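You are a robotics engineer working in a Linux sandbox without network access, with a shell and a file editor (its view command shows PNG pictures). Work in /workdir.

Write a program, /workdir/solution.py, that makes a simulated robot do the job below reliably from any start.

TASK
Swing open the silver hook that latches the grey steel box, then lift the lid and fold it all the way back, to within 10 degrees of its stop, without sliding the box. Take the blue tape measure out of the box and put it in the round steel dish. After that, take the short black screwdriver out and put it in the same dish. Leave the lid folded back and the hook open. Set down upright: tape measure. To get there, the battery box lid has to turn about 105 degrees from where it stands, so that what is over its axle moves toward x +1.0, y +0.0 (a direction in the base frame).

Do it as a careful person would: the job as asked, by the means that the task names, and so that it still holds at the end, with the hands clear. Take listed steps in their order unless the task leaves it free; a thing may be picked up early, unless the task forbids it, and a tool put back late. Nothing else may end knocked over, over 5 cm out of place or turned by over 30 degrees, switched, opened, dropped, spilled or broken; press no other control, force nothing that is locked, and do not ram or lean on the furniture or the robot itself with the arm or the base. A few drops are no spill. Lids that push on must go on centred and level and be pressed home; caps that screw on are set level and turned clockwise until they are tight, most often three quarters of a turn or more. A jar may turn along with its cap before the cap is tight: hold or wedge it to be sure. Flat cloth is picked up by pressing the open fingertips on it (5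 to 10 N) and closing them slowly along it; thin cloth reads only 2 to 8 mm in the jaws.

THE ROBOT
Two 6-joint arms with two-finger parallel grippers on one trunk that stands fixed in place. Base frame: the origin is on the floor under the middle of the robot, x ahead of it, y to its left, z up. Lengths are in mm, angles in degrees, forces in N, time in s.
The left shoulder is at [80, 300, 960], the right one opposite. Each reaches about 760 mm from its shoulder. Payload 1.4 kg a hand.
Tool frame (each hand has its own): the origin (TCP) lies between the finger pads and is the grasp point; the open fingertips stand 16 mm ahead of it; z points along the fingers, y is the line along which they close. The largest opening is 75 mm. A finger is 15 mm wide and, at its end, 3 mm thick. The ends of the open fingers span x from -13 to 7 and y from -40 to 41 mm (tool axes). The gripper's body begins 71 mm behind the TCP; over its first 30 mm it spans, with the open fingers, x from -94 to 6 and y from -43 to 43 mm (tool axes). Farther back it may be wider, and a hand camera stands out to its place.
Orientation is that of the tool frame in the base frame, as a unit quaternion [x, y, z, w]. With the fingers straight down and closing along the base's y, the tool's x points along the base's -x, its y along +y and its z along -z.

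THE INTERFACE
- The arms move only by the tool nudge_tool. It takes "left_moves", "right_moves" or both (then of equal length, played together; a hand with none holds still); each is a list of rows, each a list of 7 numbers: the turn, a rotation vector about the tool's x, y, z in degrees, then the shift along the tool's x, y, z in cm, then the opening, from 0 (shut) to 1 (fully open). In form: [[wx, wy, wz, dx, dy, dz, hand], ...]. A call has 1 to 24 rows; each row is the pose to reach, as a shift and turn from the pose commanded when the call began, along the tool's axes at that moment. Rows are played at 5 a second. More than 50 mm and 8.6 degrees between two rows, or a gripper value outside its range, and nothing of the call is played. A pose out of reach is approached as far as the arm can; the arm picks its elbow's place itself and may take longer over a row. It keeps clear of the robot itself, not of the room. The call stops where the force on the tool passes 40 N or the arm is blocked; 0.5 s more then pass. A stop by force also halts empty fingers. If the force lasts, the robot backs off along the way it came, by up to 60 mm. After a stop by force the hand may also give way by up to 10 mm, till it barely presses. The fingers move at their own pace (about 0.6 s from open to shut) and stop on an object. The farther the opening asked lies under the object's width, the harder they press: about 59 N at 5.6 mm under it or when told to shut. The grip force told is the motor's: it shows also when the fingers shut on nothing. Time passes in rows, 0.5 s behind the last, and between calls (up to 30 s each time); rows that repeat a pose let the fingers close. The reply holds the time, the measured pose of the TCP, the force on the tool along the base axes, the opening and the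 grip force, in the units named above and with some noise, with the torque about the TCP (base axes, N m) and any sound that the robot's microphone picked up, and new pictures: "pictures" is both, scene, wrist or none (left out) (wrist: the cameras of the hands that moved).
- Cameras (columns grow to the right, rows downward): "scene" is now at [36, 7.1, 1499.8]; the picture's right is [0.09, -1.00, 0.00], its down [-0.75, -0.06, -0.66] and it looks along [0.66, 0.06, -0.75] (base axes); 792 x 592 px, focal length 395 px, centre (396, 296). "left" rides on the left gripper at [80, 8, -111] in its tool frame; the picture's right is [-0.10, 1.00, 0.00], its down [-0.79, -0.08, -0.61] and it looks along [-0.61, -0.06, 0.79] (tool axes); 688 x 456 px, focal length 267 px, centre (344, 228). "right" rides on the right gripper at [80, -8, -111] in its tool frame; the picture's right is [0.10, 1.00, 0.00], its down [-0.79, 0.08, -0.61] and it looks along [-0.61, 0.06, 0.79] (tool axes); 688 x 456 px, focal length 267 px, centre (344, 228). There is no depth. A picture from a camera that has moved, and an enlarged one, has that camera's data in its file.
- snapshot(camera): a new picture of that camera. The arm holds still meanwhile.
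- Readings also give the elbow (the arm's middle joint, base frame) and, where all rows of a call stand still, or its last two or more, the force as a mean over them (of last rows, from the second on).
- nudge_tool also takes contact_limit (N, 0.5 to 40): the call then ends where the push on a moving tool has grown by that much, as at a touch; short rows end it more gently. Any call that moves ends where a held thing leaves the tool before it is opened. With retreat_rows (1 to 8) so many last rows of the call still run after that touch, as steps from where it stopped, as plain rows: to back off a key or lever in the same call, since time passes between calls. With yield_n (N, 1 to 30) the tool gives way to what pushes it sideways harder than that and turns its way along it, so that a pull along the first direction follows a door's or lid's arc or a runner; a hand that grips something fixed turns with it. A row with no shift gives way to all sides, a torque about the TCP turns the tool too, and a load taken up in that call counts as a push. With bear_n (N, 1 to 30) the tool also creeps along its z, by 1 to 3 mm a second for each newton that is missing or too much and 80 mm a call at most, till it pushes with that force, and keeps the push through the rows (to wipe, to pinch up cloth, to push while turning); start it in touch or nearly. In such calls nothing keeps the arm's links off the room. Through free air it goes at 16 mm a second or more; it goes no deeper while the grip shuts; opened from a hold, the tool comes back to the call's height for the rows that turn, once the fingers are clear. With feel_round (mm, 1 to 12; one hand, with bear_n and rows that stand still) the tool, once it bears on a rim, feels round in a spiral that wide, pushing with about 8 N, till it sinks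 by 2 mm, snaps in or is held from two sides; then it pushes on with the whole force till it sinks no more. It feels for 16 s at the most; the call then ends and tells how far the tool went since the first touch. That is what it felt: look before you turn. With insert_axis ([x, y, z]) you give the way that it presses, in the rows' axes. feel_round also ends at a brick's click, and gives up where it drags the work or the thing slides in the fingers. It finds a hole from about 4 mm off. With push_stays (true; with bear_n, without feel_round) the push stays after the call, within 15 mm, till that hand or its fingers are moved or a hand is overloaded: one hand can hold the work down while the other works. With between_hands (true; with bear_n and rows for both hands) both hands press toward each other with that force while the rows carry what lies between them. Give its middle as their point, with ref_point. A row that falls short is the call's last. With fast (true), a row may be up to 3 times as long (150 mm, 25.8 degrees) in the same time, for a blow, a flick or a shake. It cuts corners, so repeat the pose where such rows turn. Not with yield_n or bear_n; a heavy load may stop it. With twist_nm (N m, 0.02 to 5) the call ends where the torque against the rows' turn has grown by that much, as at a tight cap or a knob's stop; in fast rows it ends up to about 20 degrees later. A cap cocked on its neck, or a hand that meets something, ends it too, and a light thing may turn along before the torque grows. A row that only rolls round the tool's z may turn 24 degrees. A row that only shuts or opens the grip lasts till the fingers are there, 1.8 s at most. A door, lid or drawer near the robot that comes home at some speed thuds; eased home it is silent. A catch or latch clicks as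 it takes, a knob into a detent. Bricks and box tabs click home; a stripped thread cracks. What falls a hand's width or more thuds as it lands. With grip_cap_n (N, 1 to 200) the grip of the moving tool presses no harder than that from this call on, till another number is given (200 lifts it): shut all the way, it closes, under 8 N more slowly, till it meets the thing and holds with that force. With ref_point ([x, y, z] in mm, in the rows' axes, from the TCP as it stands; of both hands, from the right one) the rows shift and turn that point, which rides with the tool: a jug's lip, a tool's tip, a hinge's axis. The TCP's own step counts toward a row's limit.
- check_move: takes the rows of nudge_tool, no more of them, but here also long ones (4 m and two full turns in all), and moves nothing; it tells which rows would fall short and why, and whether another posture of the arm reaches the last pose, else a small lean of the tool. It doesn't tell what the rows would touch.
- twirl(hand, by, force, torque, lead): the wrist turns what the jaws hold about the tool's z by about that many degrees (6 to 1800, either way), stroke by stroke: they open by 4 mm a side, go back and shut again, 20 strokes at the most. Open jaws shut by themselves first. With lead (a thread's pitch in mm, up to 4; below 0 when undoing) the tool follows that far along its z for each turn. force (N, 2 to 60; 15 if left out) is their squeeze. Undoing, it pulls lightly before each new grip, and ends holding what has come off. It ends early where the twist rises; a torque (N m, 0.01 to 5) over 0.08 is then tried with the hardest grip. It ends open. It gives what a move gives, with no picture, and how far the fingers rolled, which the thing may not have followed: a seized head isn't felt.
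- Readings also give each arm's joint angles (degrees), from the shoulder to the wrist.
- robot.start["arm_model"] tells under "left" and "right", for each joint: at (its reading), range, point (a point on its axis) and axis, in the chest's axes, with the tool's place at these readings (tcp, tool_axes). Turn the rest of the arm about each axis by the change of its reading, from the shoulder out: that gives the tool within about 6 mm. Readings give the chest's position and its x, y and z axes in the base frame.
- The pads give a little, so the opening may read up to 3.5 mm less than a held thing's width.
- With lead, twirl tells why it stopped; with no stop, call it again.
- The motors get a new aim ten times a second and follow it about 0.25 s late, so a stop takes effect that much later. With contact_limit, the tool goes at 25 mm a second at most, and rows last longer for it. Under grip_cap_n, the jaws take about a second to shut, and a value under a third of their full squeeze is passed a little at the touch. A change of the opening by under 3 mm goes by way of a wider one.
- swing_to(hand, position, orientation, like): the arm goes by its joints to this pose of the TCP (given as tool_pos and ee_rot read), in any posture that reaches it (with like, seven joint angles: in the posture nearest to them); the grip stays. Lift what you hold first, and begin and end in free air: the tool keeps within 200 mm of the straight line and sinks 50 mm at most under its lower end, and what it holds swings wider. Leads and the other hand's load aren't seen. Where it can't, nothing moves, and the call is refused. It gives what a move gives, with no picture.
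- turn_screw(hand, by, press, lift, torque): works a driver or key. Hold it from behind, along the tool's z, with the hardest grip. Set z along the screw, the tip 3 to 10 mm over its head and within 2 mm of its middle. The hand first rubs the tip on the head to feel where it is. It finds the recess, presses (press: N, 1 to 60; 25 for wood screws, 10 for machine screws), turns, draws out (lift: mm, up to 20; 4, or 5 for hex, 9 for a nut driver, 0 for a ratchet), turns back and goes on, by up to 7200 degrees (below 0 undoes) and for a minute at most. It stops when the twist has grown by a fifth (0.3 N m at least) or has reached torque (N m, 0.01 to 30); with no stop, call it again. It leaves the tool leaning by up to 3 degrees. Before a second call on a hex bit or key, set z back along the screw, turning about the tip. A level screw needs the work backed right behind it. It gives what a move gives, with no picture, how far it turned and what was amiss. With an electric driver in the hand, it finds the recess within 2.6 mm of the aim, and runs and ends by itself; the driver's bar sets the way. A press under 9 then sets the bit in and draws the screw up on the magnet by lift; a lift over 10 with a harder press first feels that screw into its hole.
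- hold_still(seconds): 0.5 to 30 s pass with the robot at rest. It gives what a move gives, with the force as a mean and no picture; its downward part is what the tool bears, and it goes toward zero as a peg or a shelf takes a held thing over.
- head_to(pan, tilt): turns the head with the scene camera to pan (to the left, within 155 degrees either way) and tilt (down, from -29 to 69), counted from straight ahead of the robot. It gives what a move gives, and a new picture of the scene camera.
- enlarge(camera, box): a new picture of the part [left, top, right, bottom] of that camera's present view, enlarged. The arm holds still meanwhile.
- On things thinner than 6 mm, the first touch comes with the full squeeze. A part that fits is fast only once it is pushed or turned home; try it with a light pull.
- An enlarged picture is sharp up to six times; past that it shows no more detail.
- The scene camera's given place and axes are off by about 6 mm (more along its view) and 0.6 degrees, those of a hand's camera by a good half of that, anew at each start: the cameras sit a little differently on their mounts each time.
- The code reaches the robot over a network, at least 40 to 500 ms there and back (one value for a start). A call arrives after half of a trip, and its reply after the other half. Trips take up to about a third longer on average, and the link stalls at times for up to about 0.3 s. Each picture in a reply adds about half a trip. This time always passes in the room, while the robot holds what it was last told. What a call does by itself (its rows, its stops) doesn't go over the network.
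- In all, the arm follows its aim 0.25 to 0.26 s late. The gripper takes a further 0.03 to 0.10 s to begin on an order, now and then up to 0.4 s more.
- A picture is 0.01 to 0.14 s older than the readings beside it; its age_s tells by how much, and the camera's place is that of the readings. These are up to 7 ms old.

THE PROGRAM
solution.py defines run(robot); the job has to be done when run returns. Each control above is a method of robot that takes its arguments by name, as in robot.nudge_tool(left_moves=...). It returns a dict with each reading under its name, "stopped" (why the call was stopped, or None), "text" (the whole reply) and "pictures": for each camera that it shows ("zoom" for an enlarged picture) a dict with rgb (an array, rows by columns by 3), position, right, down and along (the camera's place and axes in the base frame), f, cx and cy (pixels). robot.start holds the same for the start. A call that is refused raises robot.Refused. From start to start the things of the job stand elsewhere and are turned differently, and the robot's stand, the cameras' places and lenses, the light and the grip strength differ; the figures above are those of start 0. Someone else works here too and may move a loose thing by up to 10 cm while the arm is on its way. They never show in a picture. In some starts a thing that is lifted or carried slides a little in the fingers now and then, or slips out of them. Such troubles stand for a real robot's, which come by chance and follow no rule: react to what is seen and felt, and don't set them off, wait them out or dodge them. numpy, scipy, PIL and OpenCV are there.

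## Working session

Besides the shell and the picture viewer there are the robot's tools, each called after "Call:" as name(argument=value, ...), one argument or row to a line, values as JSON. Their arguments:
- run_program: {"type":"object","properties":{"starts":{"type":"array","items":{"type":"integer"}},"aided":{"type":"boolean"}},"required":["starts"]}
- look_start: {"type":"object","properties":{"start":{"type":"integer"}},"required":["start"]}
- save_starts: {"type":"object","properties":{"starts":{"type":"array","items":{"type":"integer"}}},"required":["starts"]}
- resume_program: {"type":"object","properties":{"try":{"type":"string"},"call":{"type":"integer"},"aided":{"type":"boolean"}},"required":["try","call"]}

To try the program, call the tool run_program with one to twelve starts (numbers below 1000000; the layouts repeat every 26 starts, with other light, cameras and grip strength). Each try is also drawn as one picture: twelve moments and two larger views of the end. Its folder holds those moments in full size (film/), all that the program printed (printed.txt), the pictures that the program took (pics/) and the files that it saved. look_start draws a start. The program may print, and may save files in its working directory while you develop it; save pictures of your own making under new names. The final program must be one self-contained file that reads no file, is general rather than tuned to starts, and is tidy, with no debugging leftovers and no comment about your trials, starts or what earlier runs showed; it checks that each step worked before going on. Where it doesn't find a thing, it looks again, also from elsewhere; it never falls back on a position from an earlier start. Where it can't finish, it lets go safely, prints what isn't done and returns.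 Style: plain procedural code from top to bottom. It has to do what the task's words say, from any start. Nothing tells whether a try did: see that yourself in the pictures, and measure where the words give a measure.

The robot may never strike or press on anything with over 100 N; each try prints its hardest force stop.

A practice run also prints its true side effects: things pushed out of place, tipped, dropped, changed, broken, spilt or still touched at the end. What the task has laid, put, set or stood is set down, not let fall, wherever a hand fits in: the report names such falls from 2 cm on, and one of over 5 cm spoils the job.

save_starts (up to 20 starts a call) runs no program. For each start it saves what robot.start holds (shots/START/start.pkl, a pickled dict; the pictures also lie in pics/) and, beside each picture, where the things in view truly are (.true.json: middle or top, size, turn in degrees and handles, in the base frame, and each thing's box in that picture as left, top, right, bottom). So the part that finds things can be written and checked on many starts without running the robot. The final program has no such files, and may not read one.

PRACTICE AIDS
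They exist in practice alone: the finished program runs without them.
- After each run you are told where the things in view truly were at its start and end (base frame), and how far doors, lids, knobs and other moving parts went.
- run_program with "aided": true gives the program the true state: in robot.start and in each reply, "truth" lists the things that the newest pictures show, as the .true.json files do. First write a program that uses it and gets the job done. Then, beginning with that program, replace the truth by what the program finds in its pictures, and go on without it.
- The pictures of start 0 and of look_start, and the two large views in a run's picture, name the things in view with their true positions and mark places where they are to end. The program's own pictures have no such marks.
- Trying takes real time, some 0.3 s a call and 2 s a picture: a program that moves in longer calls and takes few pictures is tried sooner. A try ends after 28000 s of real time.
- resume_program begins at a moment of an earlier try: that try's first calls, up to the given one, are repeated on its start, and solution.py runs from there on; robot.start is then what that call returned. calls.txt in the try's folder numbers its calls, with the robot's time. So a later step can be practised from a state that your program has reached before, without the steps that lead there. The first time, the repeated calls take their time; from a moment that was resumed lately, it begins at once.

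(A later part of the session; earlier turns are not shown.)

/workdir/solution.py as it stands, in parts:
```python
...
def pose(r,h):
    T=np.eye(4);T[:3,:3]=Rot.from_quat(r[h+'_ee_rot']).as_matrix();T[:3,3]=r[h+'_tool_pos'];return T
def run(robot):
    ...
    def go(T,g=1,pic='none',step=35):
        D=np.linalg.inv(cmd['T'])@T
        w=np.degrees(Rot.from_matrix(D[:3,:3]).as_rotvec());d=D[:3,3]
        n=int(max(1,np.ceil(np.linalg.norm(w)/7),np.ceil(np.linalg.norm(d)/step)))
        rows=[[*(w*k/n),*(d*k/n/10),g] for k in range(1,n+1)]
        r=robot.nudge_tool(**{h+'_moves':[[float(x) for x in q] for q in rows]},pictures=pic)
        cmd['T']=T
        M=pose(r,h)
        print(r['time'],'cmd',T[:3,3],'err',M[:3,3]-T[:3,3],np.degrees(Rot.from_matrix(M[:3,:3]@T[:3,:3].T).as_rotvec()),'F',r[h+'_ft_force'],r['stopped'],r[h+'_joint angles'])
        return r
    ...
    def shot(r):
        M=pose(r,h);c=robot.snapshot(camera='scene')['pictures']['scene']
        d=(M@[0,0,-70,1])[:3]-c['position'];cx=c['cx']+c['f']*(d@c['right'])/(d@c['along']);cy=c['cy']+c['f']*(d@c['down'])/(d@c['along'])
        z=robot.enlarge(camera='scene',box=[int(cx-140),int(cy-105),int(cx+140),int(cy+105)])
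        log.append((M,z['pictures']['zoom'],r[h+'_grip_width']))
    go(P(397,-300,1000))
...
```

View /workdir/pics/a.png

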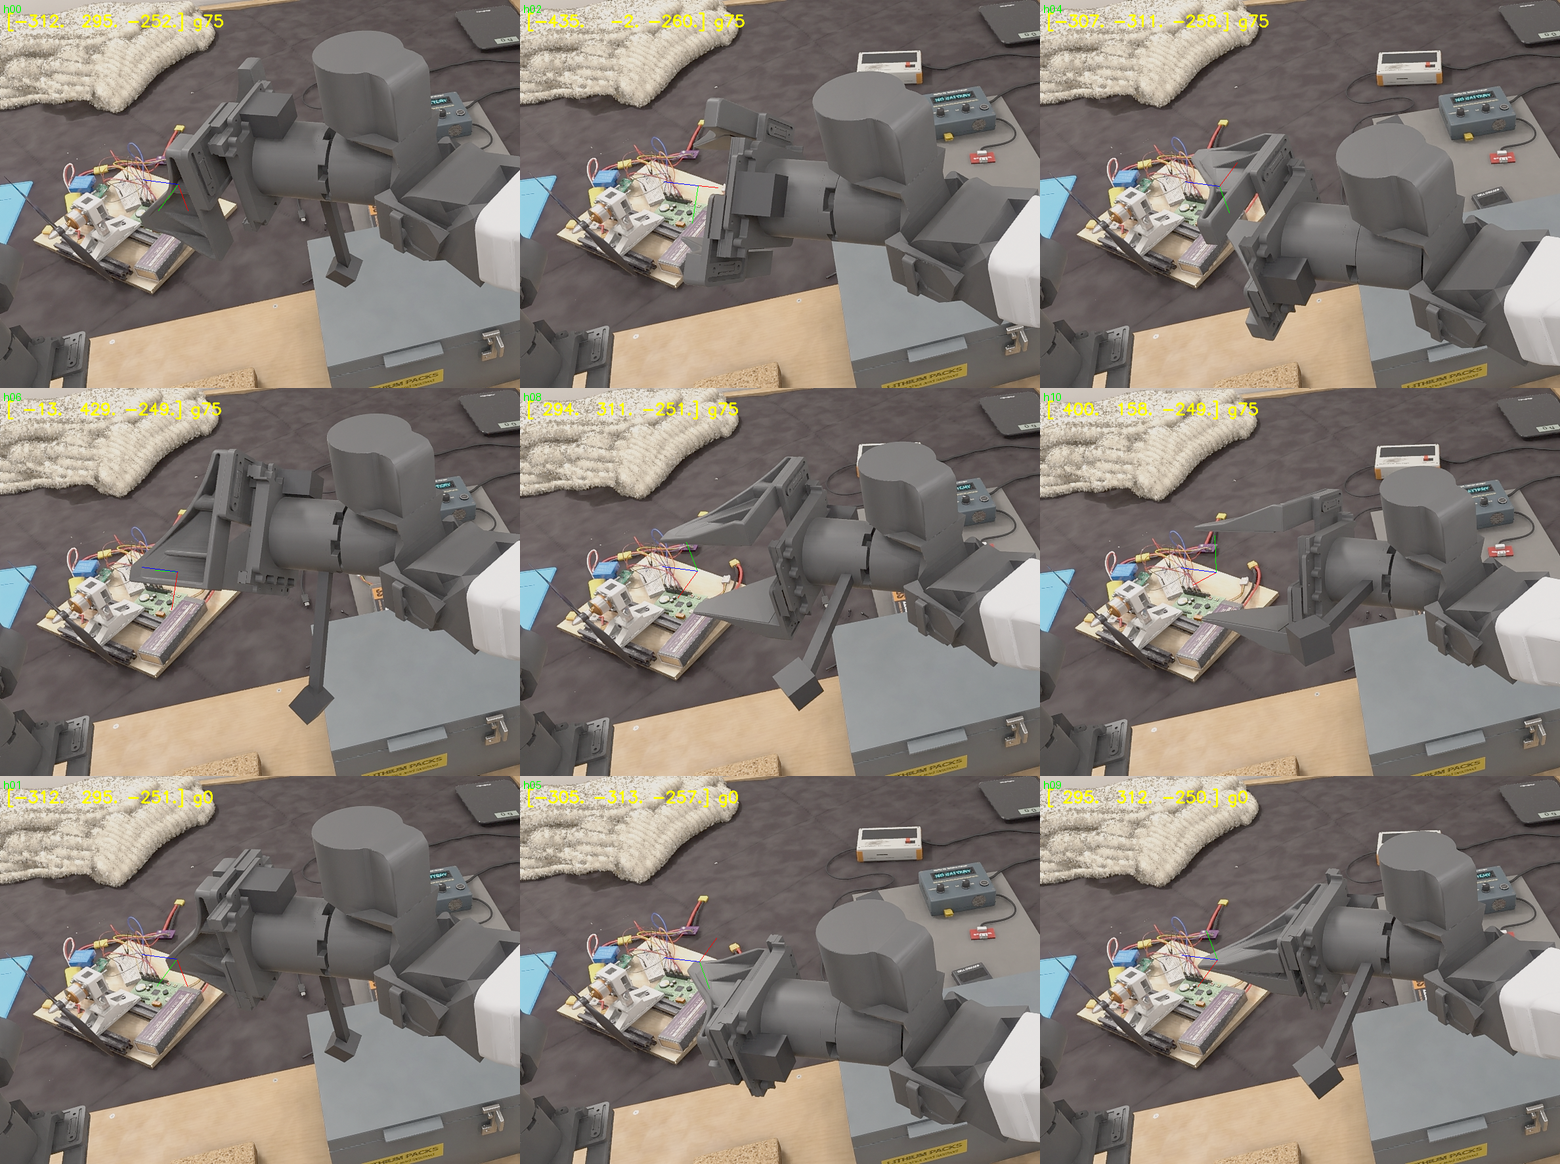

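```bash
cat > /workdir/dev/handviz2.py <<'E'
import pickle,numpy as np,cv2
log=pickle.load(open('/workdir/runs/005_start5/hand.pkl','rb'))
outs=[]
for i,plane in [(6,('y',45)),(7,('y',10)),(10,('x',3)),(11,('x',3))]:
    M,c,g=log[i]
    im=(255*(c['rgb']/255.)**0.6).astype(np.uint8)
    S=3
    a=np.arange(-130*S,120*S)/S; z=np.arange(50*S,-200*S,-1)/S
    Z,A=np.meshgrid(z,a)
    P=np.stack([A,np.full_like(A,plane[1]),Z],-1) if plane[0]=='y' else np.stack([np.full_like(A,plane[1]),-A,Z],-1)
    d=P@M[:3,:3].T+M[:3,3]-c['position']
    u=c['cx']+c['f']*(d@c['right'])/(d@c['along']);v=c['cy']+c['f']*(d@c['down'])/(d@c['along'])
    o=cv2.remap(im,u.astype('f4'),v.astype('f4'),cv2.INTER_CUBIC)
    o2=o.copy()
    for k in range(-120,120,20):
        cv2.line(o2,(0,(k+130)*S),(2000,(k+130)*S),(255,255,0),1);cv2.putText(o,str(k),(0,(k+130)*S),0,.4,(255,0,0),1)
    for k in range(-200,50,20):
        cv2.line(o2,((50-k)*S,0),((50-k)*S,2000),(255,255,0),1);cv2.putText(o,str(k),((50-k)*S,12),0,.4,(255,0,0),1)
    outs.append(cv2.addWeighted(o,.75,o2,.25,0))
cv2.imwrite('/workdir/pics/a.png',np.vstack([np.hstack(outs[:2]),np.hstack(outs[2:])])[...,::-1])
E
python3 /workdir/dev/handviz2.py
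```

```text
(no output)
```

View /workdir/pics/a.png

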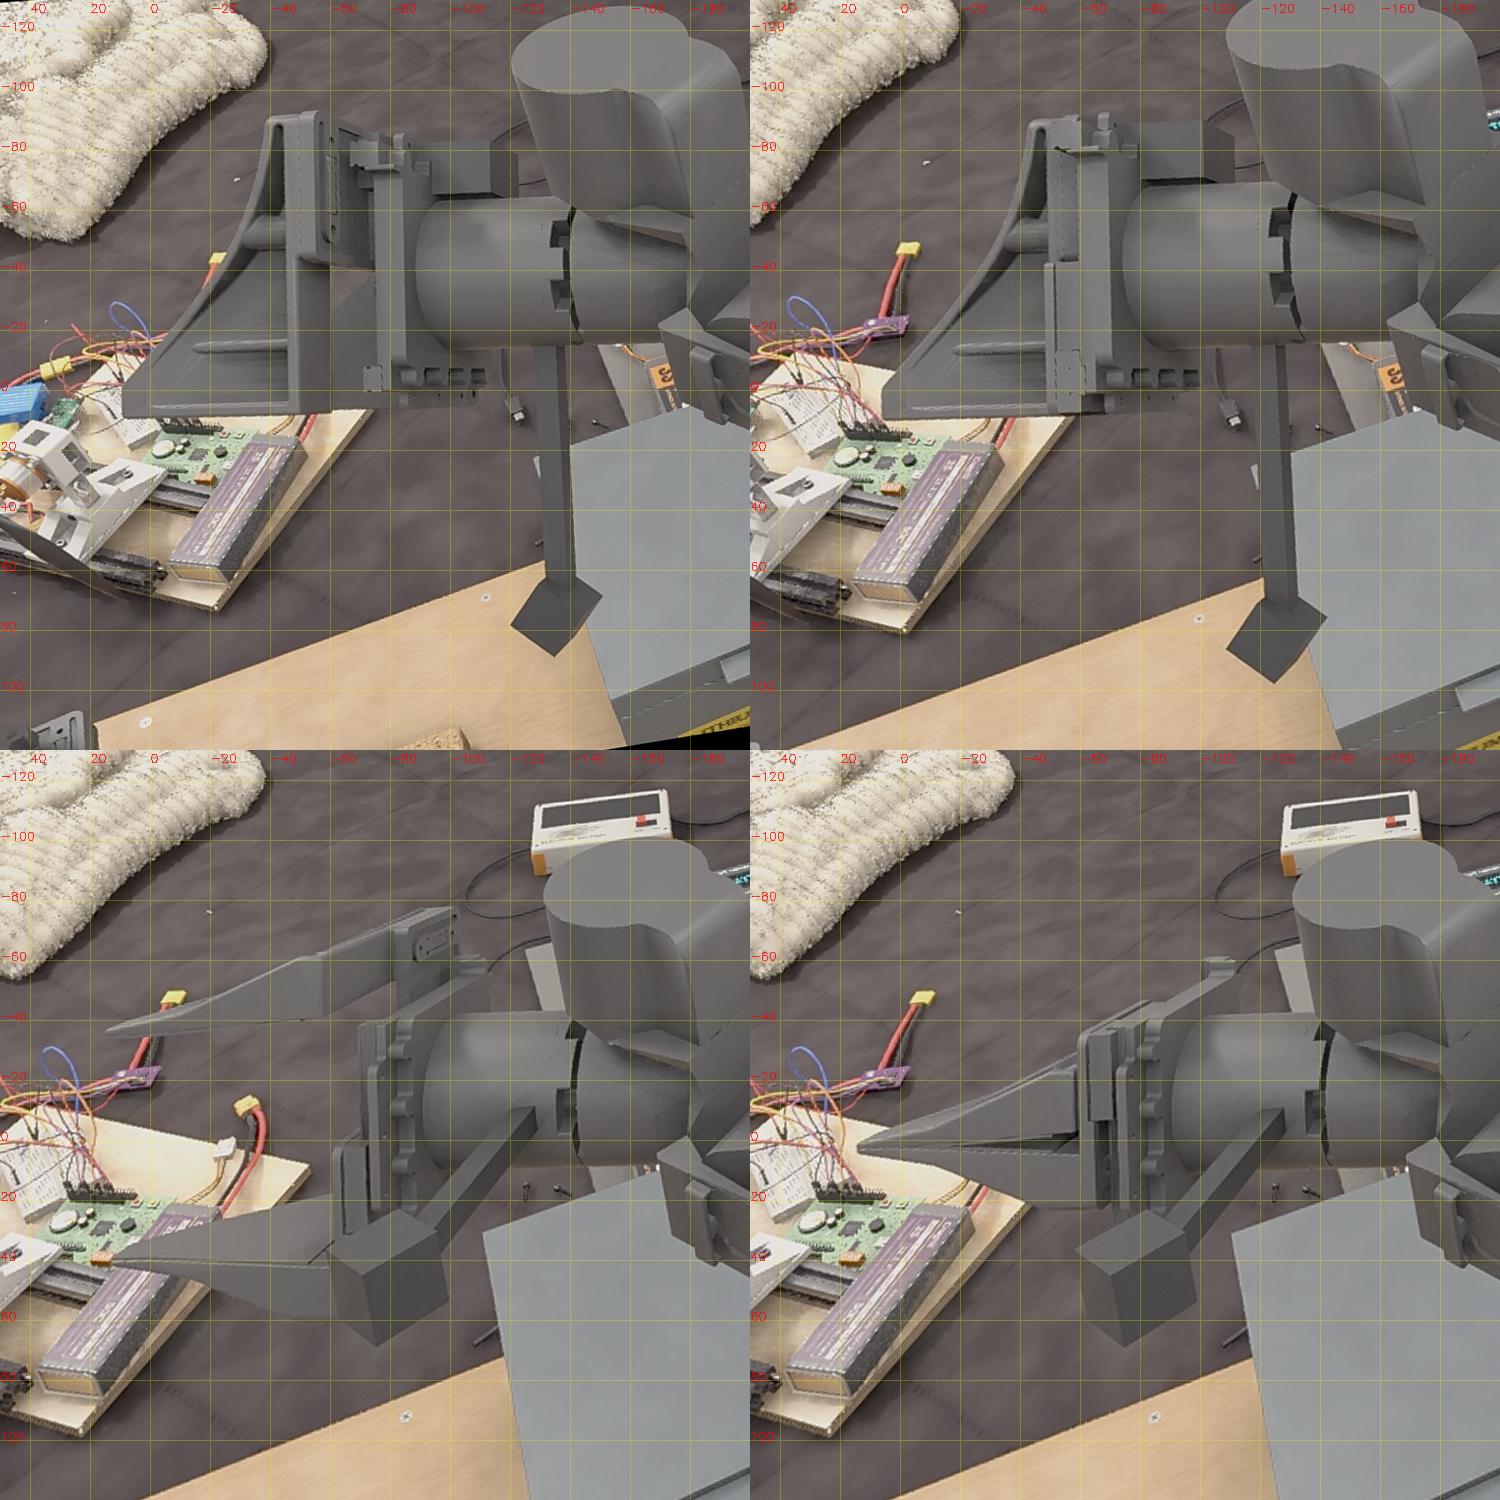

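```bash
cat > /workdir/dev/util.py <<'E'
import json,pickle,numpy as np,cv2
np.set_printoptions(precision=2,suppress=True,linewidth=160)
def load(path):
    path=path.replace('.png','')
    c=json.load(open(path+'.json'))
    for k in ['position','right','down','along']: c[k]=np.array(c[k])
    c['rgb']=np.ascontiguousarray(cv2.imread(path+'.png')[...,::-1]);return c
def truth(i):
    return {t['name']:t for t in json.load(open(f'/workdir/shots/{i%26}/pics/000_scene.true.json'))['things']}
def truebox(i):
    h=truth(i)['battery box hook'];a=np.array(h['axis']);yaw=np.radians(round(np.degrees(np.arctan2(a[1],a[0]))/45)*45)
    a=np.array([np.cos(yaw),np.sin(yaw),0]);p=np.array(h['pivot'])+106*a
    B=np.eye(4);B[:3,0]=a;B[:3,1]=[-a[1],a[0],0];B[:2,3]=p[:2];return B
def start(i): return pickle.load(open(f'/workdir/shots/{i}/start.pkl','rb'))
def save(name,im): cv2.imwrite('/workdir/pics/'+name+'.png',np.ascontiguousarray(im[...,::-1]))
E
cat > /workdir/dev/rect.py <<'E'
from util import *
def rect(c,B,u,v0,v1,z0,z1,S):
    V,Z=np.meshgrid(np.arange(v1*S,v0*S,-1)/S,np.arange(z1*S,z0*S,-1)/S)
    P=np.stack([np.full_like(V,u),V,Z],-1)@B[:3,:3].T+B[:3,3]
    d=P-c['position']
    x=c['cx']+c['f']*(d@c['right'])/(d@c['along']);y=c['cy']+c['f']*(d@c['down'])/(d@c['along'])
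    im=(255*(c['rgb']/255.)**0.6).astype(np.uint8)
    o=cv2.remap(im,x.astype('f4')-.5,y.astype('f4')-.5,cv2.INTER_CUBIC);o2=o.copy()
    for k in range(v0//20*20,v1,20):
        cv2.line(o2,(int((v1-k)*S),0),(int((v1-k)*S),2000),(255,255,0),1);cv2.putText(o,str(k),(int((v1-k)*S),12),0,.4,(255,0,0),1)
    for k in range(z0//20*20,z1,20):
        cv2.line(o2,(0,int((z1-k)*S)),(2000,int((z1-k)*S)),(255,255,0),1);cv2.putText(o,str(k),(0,int((z1-k)*S)),0,.4,(255,0,0),1)
    return cv2.addWeighted(o,.8,o2,.2,0)
if __name__=='__main__':
    B=truebox(1)
    o=[rect(load('/workdir/runs/004_start1/pics/'+n),B,-100,-220,220,740,930,3) for n in ['001_zoom','007_right']]
    save('a',np.vstack(o))
E
cd /workdir/dev; python3 rect.py
```

```text
(no output)
```

View /workdir/pics/a.png

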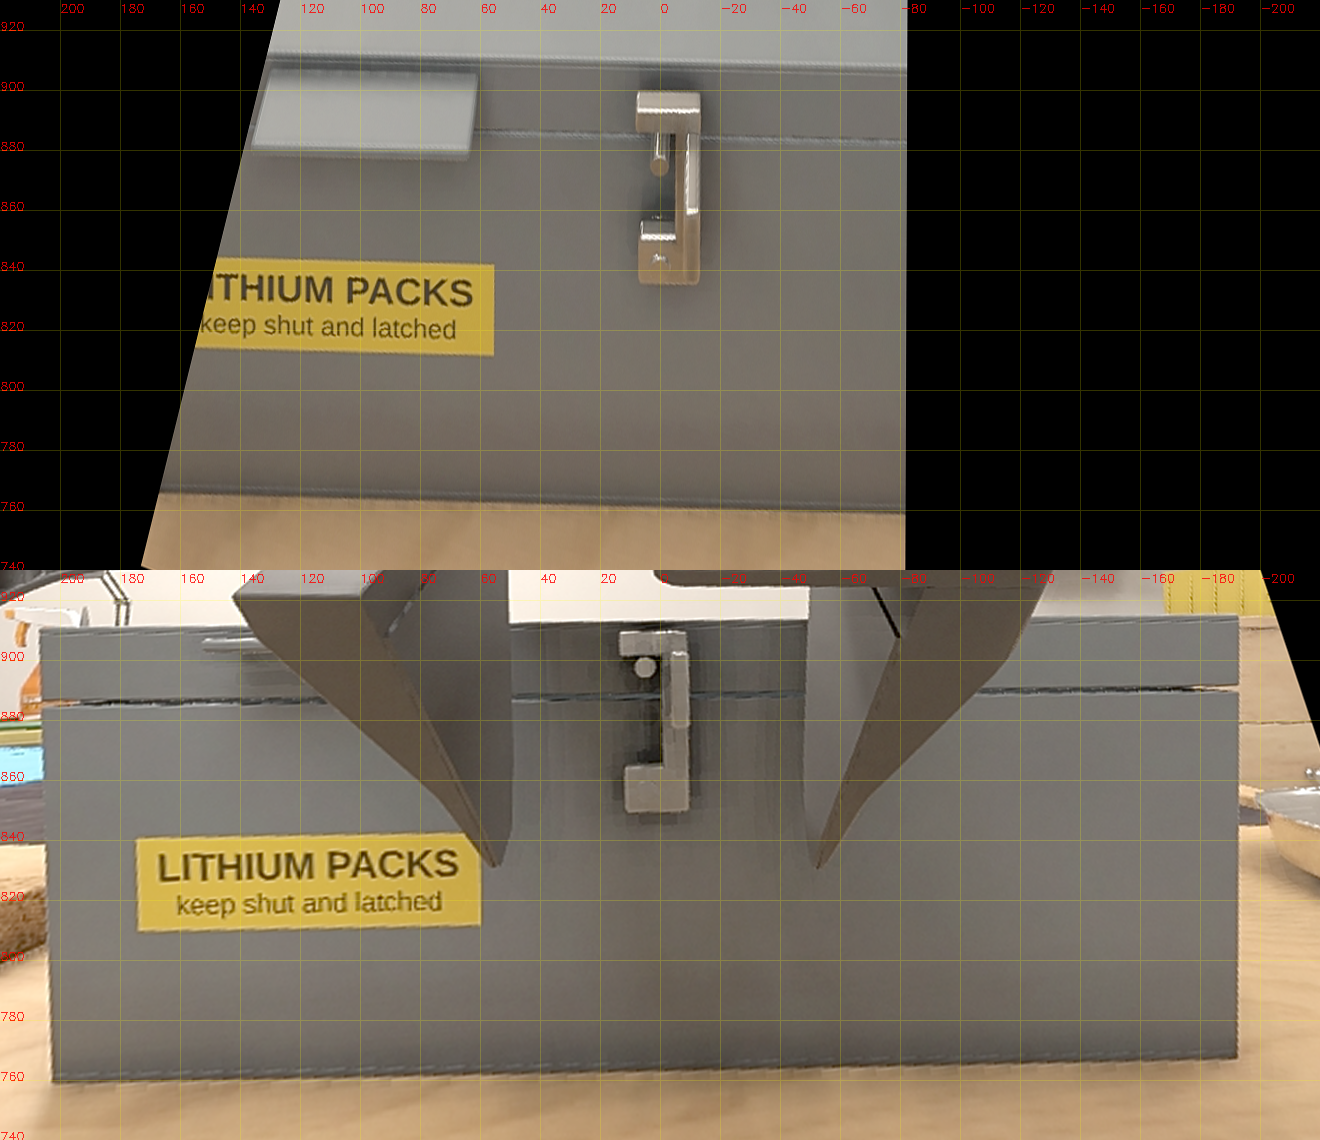

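```bash
cd /workdir/dev; cat > p0_head.py <<'E'
"""Unlatch and open the steel box, then move the tape measure and the screwdriver to the dish.

Lengths are in mm and angles in degrees. The box frame has its origin on the floor under the
middle of the box; u runs from the front to the hinges, v to the left and z up.
"""
import cv2
import numpy as np
from scipy import ndimage
from scipy.spatial.transform import Rotation

TABLE = 760.0
RIM = 883.0
LID_TOP = 908.0
HINGE = np.array([102.0, 0.0, 884.0])
HOOK_PIVOT = np.array([-106.0, 0.0, 855.0])
LID_STOP = 105.0
HOOK_STOP = 70.0
UP = np.array([0.0, 0.0, 1.0])
SIDE = {"left": 1.0, "right": -1.0}
RANDOM = np.random.default_rng(0)


class GiveUp(Exception):
    """A step cannot be finished."""


# ---------------------------------------------------------------- geometry

def frame(rotation=None, origin=(0, 0, 0)):
    T = np.eye(4)
    if rotation is not None:
        T[:3, :3] = rotation
    T[:3, 3] = origin
    return T


def spin(vector):
    """Rotation matrix of a rotation vector in degrees."""
    return Rotation.from_rotvec(np.asarray(vector, float), degrees=True).as_matrix()


def spin_of(matrix):
    return Rotation.from_matrix(matrix).as_rotvec(degrees=True)


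def turn_about(point, vector):
    R = spin(vector)
    return frame(R, point - R @ point)


def apply(T, points):
    return np.asarray(points, float) @ T[:3, :3].T + T[:3, 3]


def inv(T):
    return frame(T[:3, :3].T, -T[:3, :3].T @ T[:3, 3])


def norm(vectors):
    return np.linalg.norm(vectors, axis=-1)


def unit(vectors):
    vectors = np.asarray(vectors, float)
    return vectors / (norm(vectors)[..., None] + 1e-12)


def wrap(angle, period=360.0):
    return (angle + period / 2) % period - period / 2


def flat_frame(x, y, yaw, z=0.0):
    return frame(spin([0, 0, yaw]), (x, y, z))


def lid_frame(angle):
    return turn_about(HINGE, [0, angle, 0])


def hook_frame(angle):
    return turn_about(HOOK_PIVOT, [angle, 0, 0])

E
cat > p2_vis.py <<'E'

# ---------------------------------------------------------------- fitting edges to pictures

STEP, WARM_LEFT, LINE = 0, 1, 2


def make_view(picture):
    """A picture with its camera's pose and the channels in which edges are sought."""
    rgb = picture["rgb"].astype(np.float32)
    log = np.log(cv2.GaussianBlur(rgb, (0, 0), 0.8) + 25.0)
    axes = np.array([picture["right"], picture["down"], picture["along"]], float).T
    return {
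        "rgb": rgb,
        "light": log.mean(axis=2),
        "warm": log[..., 0] - log[..., 2],
        "pose": frame(Rotation.from_matrix(axes).as_matrix(), picture["position"]),
        "f": float(picture["f"]),
        "centre": np.array([picture["cx"], picture["cy"]], float) - 0.5,
        "hidden": np.zeros(rgb.shape[:2], np.uint8),
    }


def pixels(view, local):
    """Pixels of points that are given in the camera's own axes."""
    return view["f"] * local[..., :2] / np.maximum(local[..., 2:], 1.0) + view["centre"]


def project(view, points):
    return pixels(view, apply(inv(view["pose"]), points))


def on_plane(view, pix, height):
    """Where the rays through some pixels meet a level plane."""
    pix = np.asarray(pix, float)
    rays = np.concatenate([(pix - view["centre"]) / view["f"], np.ones(pix.shape[:-1] + (1,))], axis=-1)
    rays = rays @ view["pose"][:3, :3].T
    eye = view["pose"][:3, 3]
    return eye + rays * ((height - eye[2]) / np.minimum(rays[..., 2], -1e-3))[..., None]


def sample(image, pix):
    pix = np.asarray(pix, np.float32)
    flat = pix.reshape(-1, 2)
    flat = np.pad(flat, ((0, -len(flat) % 512 + 512), (0, 0))).reshape(-1, 512, 2)
    values = cv2.remap(image, flat, None, cv2.INTER_LINEAR, borderMode=cv2.BORDER_REPLICATE)
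    return values.reshape((-1,) + image.shape[2:])[:pix.size // 2].reshape(pix.shape[:-1] + image.shape[2:])


def in_sight(view, pix):
    height, width = view["hidden"].shape
    inside = (pix[..., 0] > 2) & (pix[..., 0] < width - 3) & (pix[..., 1] > 2) & (pix[..., 1] < height - 3)
    return inside & (sample(view["hidden"], pix) == 0)


def outline(corners, kind, spacing, closed=False):
    """Samples along a polygon, as rows of place, direction and kind of edge."""
    corners = np.array(corners, float)
    ends = np.roll(corners, -1, axis=0) if closed else corners[1:]
    rows = []
    for a, b in zip(corners, ends):
        count = max(1, int(round(norm(b - a) / spacing)))
        for share in (np.arange(count) + 0.5) / count:
            rows.append(np.r_[a + share * (b - a), unit(b - a), kind])
    return np.array(rows)


def moved(T, edges):
    return np.hstack([apply(T, edges[:, :3]), edges[:, 3:6] @ T[:3, :3].T, edges[:, 6:]])


def shaded(eye, points, blocks):
    """Which points lie behind one of the blocks (frame, low corner, high corner)."""
    behind = np.zeros(len(points), bool)
    for T, low, high in blocks:
        start = apply(inv(T), eye)
        way = apply(inv(T), points) - start + 1e-9
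        a, b = (np.add(low, 0.3) - start) / way, (np.subtract(high, 0.3) - start) / way
        enter, leave = np.minimum(a, b).max(axis=1), np.maximum(a, b).min(axis=1)
        behind |= (enter < leave) & (enter < 1) & (leave > 0)
    return behind


def edge_response(view, pix, normals, kinds, reach):
    """How much each place across the expected edges looks like such an edge (0 to 1)."""
    offsets = np.arange(-reach - 2, reach + 3)
    across = pix[:, None] + offsets[None, :, None] * normals[:, None]
    light, warm = sample(view["light"], across), sample(view["warm"], across)
    d_light, d_warm = light[:, 3:-1] - light[:, 1:-3], warm[:, 3:-1] - warm[:, 1:-3]
    strength = np.hypot(d_light, d_warm)
    gate = np.clip((warm[:, 4:] - warm[:, :-4]) / 0.2, 0, 1)
    line = np.abs(light[:, 2:-2] - (light[:, 4:] + light[:, :-4]) / 2) - np.abs(light[:, 4:] - light[:, :-4]) / 2
    kinds = kinds[:, None]
    strength = np.where(kinds == WARM_LEFT, strength * gate, np.where(kinds == LINE, 2 * np.maximum(line, 0), strength))
    strength = np.maximum(strength - 0.015, 0)
    return strength / (strength + 0.08) * in_sight(view, across[:, 2:-2])


def linearise(view, model, x, sigma):
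    """Visible edge samples of a model, and how they shift across themselves with its parameters."""
    edges, seen = model(x, True)
    pix = pixels(view, edges[:, :3])
    seen = seen & (edges[:, 2] > 20) & in_sight(view, pix)
    edges, pix = edges[seen], pix[seen]
    along = unit(pixels(view, edges[:, :3] + edges[:, 3:6]) - pix)
    normals = np.stack([along[:, 1], -along[:, 0]], axis=1)
    slopes = np.zeros((len(pix), len(x)))
    for i, step in enumerate(np.diag(sigma * 0.01)):
        shifted = pixels(view, model(x + step, False)[0][seen, :3])
        slopes[:, i] = ((shifted - pix) * normals).sum(axis=1) * 100
    return pix, normals, edges[:, 6], slopes


def search_edges(view, model, x, mean, sigma):
    """Coarse stage of a fit: a shrinking random search over the edge responses."""
    pix, normals, kinds, slopes = linearise(view, model, x, sigma)
    if len(pix) < 8:
        return x
    spread = np.median(norm(slopes))
    reach = int(np.clip(3.5 * spread, 6, 90))
    response = edge_response(view, pix, normals, kinds, reach)
    rows = np.arange(len(pix))[None]
    offset = (x - mean) / sigma
    best = np.zeros((1, len(x)))
    for scale in (1.0, 0.5, 0.3, 0.15, 0.08, 0.04):
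        width = max(0.8, 0.3 * scale * spread)
        table = ndimage.gaussian_filter1d(ndimage.maximum_filter1d(response, int(width) * 2 + 1, axis=1), width * 0.7, axis=1)
        table = np.pad(table - 0.7 * table.mean(axis=1, keepdims=True), ((0, 0), (1, 1)))
        count = 500 * len(x)
        tries = best[RANDOM.integers(len(best), size=count)] + RANDOM.normal(size=(count, len(x))) * scale
        tries = np.vstack([best, tries])
        places = np.clip(np.rint(tries @ slopes.T).astype(int) + reach + 1, 0, 2 * reach + 2)
        score = table[rows, places].mean(axis=1) - 0.004 * ((tries + offset) ** 2).sum(axis=1)
        best = tries[np.argsort(-score)[:40]]
    return x + best[0] * sigma


def fit_edges(view, model, mean, sigma, search=2):
    """Parameters at which a model's edges lie on the picture's.

    model(x, with_visibility) gives edge samples in the camera's axes and which of them can be seen.
    Returns the parameters, the share of the samples that found an edge, their number and the
    parameters' standard errors.
    """
    mean, sigma = np.array(mean, float), np.array(sigma, float)
    x = mean.copy()
    for _ in range(search):
        x = search_edges(view, model, x, mean, sigma)
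    for width in (2.5, 2.0, 1.5, 1.2, 1.0):
        pix, normals, kinds, slopes = linearise(view, model, x, sigma)
        if len(pix) < 8:
            return x, 0.0, len(pix), sigma
        response = edge_response(view, pix, normals, kinds, 7)
        rows = np.arange(len(pix))
        peaks = (response[:, 1:-1] >= response[:, :-2]) & (response[:, 1:-1] >= response[:, 2:])
        at = (response[:, 1:-1] * peaks * np.exp(-0.5 * (np.arange(-6, 7) / (2 * width)) ** 2)).argmax(axis=1) + 1
        a, b, c = (response[rows, at + k] / (1.0 - response[rows, at + k]) for k in (-1, 0, 1))
        miss = at - 7 + np.clip(0.5 * (a - c) / np.minimum(a - 2 * b + c, -1e-6), -0.5, 0.5)
        weight = response[rows, at] * peaks[rows, at - 1] / (1 + (miss / width) ** 2) ** 2
        normal = (slopes.T * weight) @ slopes / 2 + np.eye(len(x))
        x = x + sigma * np.linalg.solve(normal, (slopes.T * weight) @ miss / 2 - (x - mean) / sigma)
    found = (np.abs(miss) < 1.5) & (response[rows, at] > 0.15) & peaks[rows, at - 1]
    return x, float(found.mean()), len(pix), sigma * np.sqrt(np.diag(np.linalg.inv(normal)))

E
cat > p3_box.py <<'E'

# ---------------------------------------------------------------- what the box looks like

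def rectangle(axis, level, low, high):
    """Corners of a rectangle that lies square to one axis."""
    return [np.insert(np.array(c, float), axis, level) for c in (low, (low[0], high[1]), high, (high[0], low[1]))]


def box_edges(lid_angle):
    """Edge samples of the box and the blocks that hide them, with the lid at an angle (None: left out)."""
    parts = [outline(rectangle(2, TABLE, (-100, -195), (100, 195))[::-1], WARM_LEFT, 8, True),
             outline(rectangle(0, -100.4, (55, 809), (165, 839))[::-1], WARM_LEFT, 5, True)]
    for u, v in ((-100, -195), (-100, 195), (100, -195), (100, 195)):
        parts.append(outline([(u, v, TABLE + 3), (u, v, RIM - 3)], STEP, 6))
    blocks = [(np.eye(4), (-100, -195, TABLE), (100, 195, RIM))]
    if lid_angle == 0:
        parts.append(outline(rectangle(2, RIM + 0.7, (-100, -195), (100, 195)), LINE, 9, True))
        parts.append(outline(rectangle(2, LID_TOP, (-100, -195), (100, 195)), STEP, 8, True))
        parts.append(outline(rectangle(2, 902, (-120, 60), (-101, 130)), STEP, 6, True)[:-18])
        blocks = [(np.eye(4), (-100, -195, TABLE), (100, 195, LID_TOP)), (np.eye(4), (-120, 60, 899), (-100, 130, 902))]
    return np.vstack(parts), blocks


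def nudged(T, x):
    """A pose turned about its own origin by x[:3] and shifted by x[3:]."""
    return frame(spin(x[:3]) @ T[:3, :3], T[:3, 3] + x[3:])

E
cat > lib.py <<'E'
import glob
from util import *
for _f in sorted(glob.glob('/workdir/dev/p[0-9]*.py')): exec(compile(open(_f).read(),_f,'exec'))
def draw(view,edges,seen=None,im=None,S=2,col=(0,255,0)):
    if im is None:
        im=cv2.resize((255*(view['rgb']/255.)**0.7).astype(np.uint8),None,fx=S,fy=S,interpolation=cv2.INTER_CUBIC)
        cs,_=cv2.findContours(cv2.resize(view['hidden'],None,fx=S,fy=S,interpolation=0),cv2.RETR_LIST,cv2.CHAIN_APPROX_SIMPLE);cv2.drawContours(im,cs,-1,(0,128,255),1)
    p=pixels(view,edges[:,:3]);ok=(edges[:,2]>10)&(True if seen is None else seen)
    for x,y in p[ok]:
        if abs(x)<3000 and abs(y)<3000: cv2.circle(im,(int(round((x+.5)*S-.5)),int(round((y+.5)*S-.5))),1,col,-1)
    return im
def grid(ims,cols,w):
    ims=[cv2.resize(i,(w,int(i.shape[0]*w/i.shape[1])),interpolation=cv2.INTER_AREA) for i in ims]
    h=max(i.shape[0] for i in ims);M=np.zeros((h*((len(ims)+cols-1)//cols),w*cols,3),np.uint8)
    for k,i in enumerate(ims): M[k//cols*h:k//cols*h+i.shape[0],k%cols*w:k%cols*w+w]=i
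    return M
E
cat > fing.py <<'E'
from lib import *
# mean picture of the fingers, rectified to the plane x=6 of the tool
for h in ['left','right']:
  outs=[]
  for i in [1,3,4,12]:
    s=start(i);v=make_view(s['pictures'][h])
    T=frame(Rotation.from_quat(s[h+'_ee_rot']).as_matrix(),s[h+'_tool_pos'])
    C=inv(T)@v['pose'];print(h,i,C[:3,3],C[:3,:3].T.ravel(),v['f'],s[h+'_grip_width'])
    S=4;Y,Z=np.meshgrid(np.arange(-80*S,80*S)/S,np.arange(30*S,-75*S,-1)/S)
    P=np.stack([np.full_like(Y,6),Y,Z],-1)
    o=(255*(sample(v['rgb'],project(v,apply(T,P)))/255)**.6).astype(np.uint8);o2=o.copy()
    for k in range(-80,80,10):
        cv2.line(o2,((k+80)*S,0),((k+80)*S,2000),(255,255,0),1);cv2.putText(o,str(k),((k+80)*S,12),0,.35,(255,0,0),1)
        cv2.line(o2,(0,(30-k)*S),(2000,(30-k)*S),(255,255,0),1);cv2.putText(o,str(k),(0,(30-k)*S),0,.35,(255,0,0),1)
    outs.append(cv2.addWeighted(o,.85,o2,.15,0))
  if h=='left': L=outs
save('a',grid([L[0],outs[0],L[2],outs[2]],2,640))
E
python3 fing.py
```

```text
left 1 [  80.23    7.38 -110.39] [-0.1   1.    0.   -0.79 -0.08 -0.61 -0.61 -0.06  0.79] 267.4 75.0
left 3 [  80.87    7.83 -111.07] [-0.1   1.    0.   -0.79 -0.08 -0.61 -0.61 -0.06  0.79] 267.4 75.0
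left 4 [  80.12    7.92 -110.61] [-0.1   1.   -0.   -0.79 -0.08 -0.61 -0.61 -0.06  0.79] 267.4 75.0
left 12 [  80.45    6.71 -110.77] [-0.1   1.   -0.   -0.79 -0.08 -0.61 -0.61 -0.06  0.79] 267.4 75.0
right 1 [  80.18   -7.66 -110.69] [ 0.1   1.    0.   -0.79  0.08 -0.61 -0.61  0.06  0.79] 267.4 75.1
right 3 [  80.16   -8.11 -110.89] [ 0.1   1.    0.   -0.79  0.08 -0.61 -0.61  0.06  0.79] 267.4 74.9
right 4 [  80.94   -7.83 -110.93] [ 0.1   1.   -0.   -0.79  0.08 -0.61 -0.61  0.06  0.79] 267.4 74.8
right 12 [  79.87   -7.81 -110.89] [ 0.1   1.   -0.   -0.79  0.08 -0.61 -0.61  0.06  0.79] 267.4 74.9
```

View /workdir/pics/a.png

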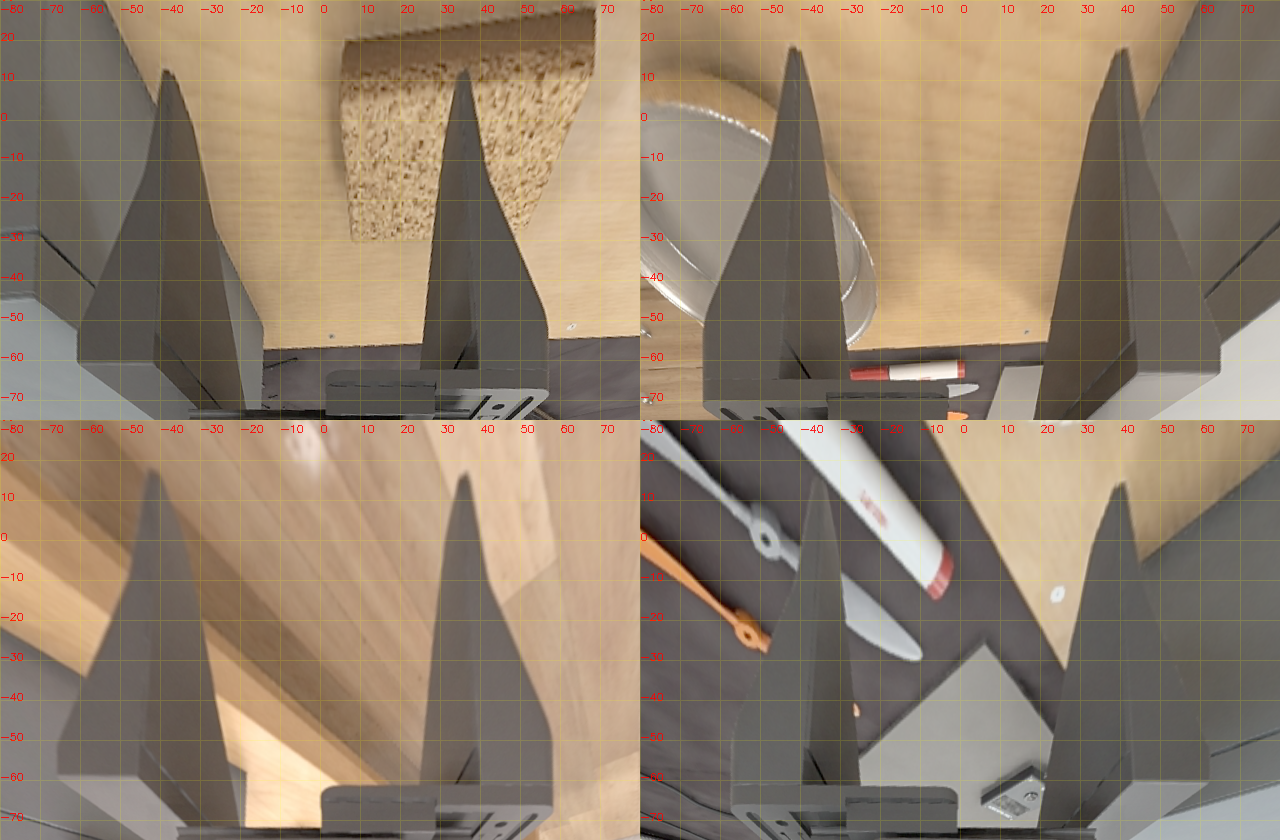

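```bash
cd /workdir/dev; cat > fing2.py <<'E'
from lib import *
from scipy.optimize import least_squares
def mount(h):
    s=SIDE[h];along=unit([-0.609,-0.061*s,0.791]);right=unit([-0.1*s,1,0]);right=unit(right-along*(right@along))
    return frame(np.array([right,np.cross(along,right),along]).T,(80.4,7.7*s,-110.8))
Cs={h:[] for h in SIDE};V=[]
for i in range(26):
    s=start(i)
    for h in SIDE:
        v=make_view(s['pictures'][h]);T=frame(Rotation.from_quat(s[h+'_ee_rot']).as_matrix(),s[h+'_tool_pos'])
        Cs[h].append(inv(T)@v['pose']);V.append((h,v))
for h in SIDE: print(np.round(np.mean(Cs[h],0),4).tolist())
M={h:frame(Rotation.from_matrix(np.mean(Cs[h],0)[:3,:3]).as_matrix(),np.mean(Cs[h],0)[:3,3]) for h in SIDE}
def edges(p,cnt=None):
    out=[]
    for s in (1,-1):
        o=[(6,s*(37.5+y),z) for y,z in zip(p[:5],(15,2,-11,-45,-58))]
        i=[(x,s*37.5,z) for x,z in zip(p[5:10],(15,4,-8,-20,-28))]
        t=[(5,s*38,p[10]),(5,s*39.8,p[10])]
        for poly,n in ((o,5),(i,5),(t,3)):
            poly=np.array(poly,float)
            for a,b in zip(poly,poly[1:]):
                for k in (np.arange(n)+.5)/n: out.append(np.r_[a+k*(b-a),unit(b-a),0])
    return np.array(out)
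p=np.array([2.3,4.5,7,21.5,22.5,-3,-13,-26,-42,-55,16.])
sig=np.array([.35]*3+[2.5]*3)
for it in range(4):
    E=edges(p);obs=[];X=[];Q=[]
    for h,v in V:
        model=lambda x,vis: (moved(inv(nudged(M[h],x)),E),np.ones(len(E),bool))
        x,q,n,se=fit_edges(v,model,np.zeros(6),sig);X.append(x);Q.append(q)
        if q<.6: continue
        pix,nr,k,sl=linearise(v,model,x,sig)
        if len(pix)<len(E): continue
        r=edge_response(v,pix,nr,k,4);at=r[:,1:-1].argmax(1)+1;rows=np.arange(len(at));a,b,c=(r[rows,at+j]/(1-r[rows,at+j]) for j in(-1,0,1))
        miss=at-4+np.clip(.5*(a-c)/np.minimum(a-2*b+c,-1e-6),-.5,.5)
        obs.append((h,v,x,pix+nr*miss[:,None],nr,r[rows,at]>.3))
    def res(z):
        E=edges(z[:11]);out=[(z[:11]-p)/5,[(z[10]-16)*3]]
        for j,(h,v,x,pt,nr,ok) in enumerate(obs):
            y=z[11+6*j:17+6*j]
            out+=[((pixels(v,apply(inv(nudged(M[h],y)),E[:,:3]))-pt)*nr).sum(1)*ok,y/sig]
        return np.concatenate(out)
    z=least_squares(res,np.r_[p,np.concatenate([o[2] for o in obs])],loss='soft_l1',f_scale=1,max_nfev=6).x
    p=z[:11];Y=z[11:].reshape(-1,6);print(len(obs),p,Y.mean(0),Y.std(0),np.median(Q),np.min(Q))
print(np.round(Q,2))
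ims=[]
for j in [2,3,9,25]:
    h,v=V[j];ims.append(draw(v,moved(inv(nudged(M[h],X[j])),E))[300:800,240:1140])
save('a',grid(ims,2,700))
E
time python3 fing2.py
```

```text
[[-0.0977, -0.7872, -0.6089, 80.4364], [0.9952, -0.0774, -0.0597, 7.8546], [-0.0002, -0.6119, 0.791, -110.6738], [0.0, 0.0, 0.0, 1.0]]
[[0.0975, -0.7869, -0.6093, 80.3997], [0.9952, 0.077, 0.0598, -7.894], [-0.0002, -0.6123, 0.7907, -110.8044], [0.0, 0.0, 0.0, 1.0]]
51 [  2.09   4.5    6.82  21.51  23.14  -7.22 -18.33 -26.05 -32.06 -57.21  17.23] [ 0.01  0.   -0.07 -1.21  0.18  2.26] [0.3  0.2  0.34 2.63 1.58 2.55] 0.7325581395348837 0.5697674418604651
52 [  1.81   4.18   6.51  21.14  23.2   -9.6  -19.39 -26.87 -34.37 -39.5   17.39] [ 0.01  0.1  -0.05 -1.87  0.16  3.24] [0.34 0.13 0.32 2.99 1.74 2.59] 0.8604651162790697 0.7441860465116279
52 [  1.74   4.12   6.42  21.14  23.1   -9.58 -19.33 -27.02 -34.8  -39.85  17.28] [-0.    0.09 -0.05 -1.92  0.14  3.28] [0.37 0.15 0.33 3.   1.76 2.58] 0.9418604651162791 0.7906976744186046
52 [  1.71   4.09   6.39  21.12  23.04  -9.72 -19.43 -27.14 -34.92 -39.99  17.27] [ 0.    0.09 -0.05 -1.97  0.16  3.37] [0.37 0.14 0.33 2.99 1.74 2.59] 0.9418604651162791 0.7906976744186046
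[0.91 0.97 0.95 0.97 0.93 0.97 0.93 0.93 0.95 0.88 0.95 0.94 0.95 0.95 0.97 0.79 0.98 0.95 0.92 0.94 0.95 0.91 0.97 0.85 0.93 0.95 0.94 0.94 0.97 0.94 0.95
 0.93 0.94 0.81 0.92 0.94 0.92 0.93 0.95 0.92 0.95 0.93 0.94 0.94 0.95 0.87 0.9  0.94 0.93 0.88 0.97 0.95]
real	2m3.273s
user	2m23.691s
sys	0m1.924s
```

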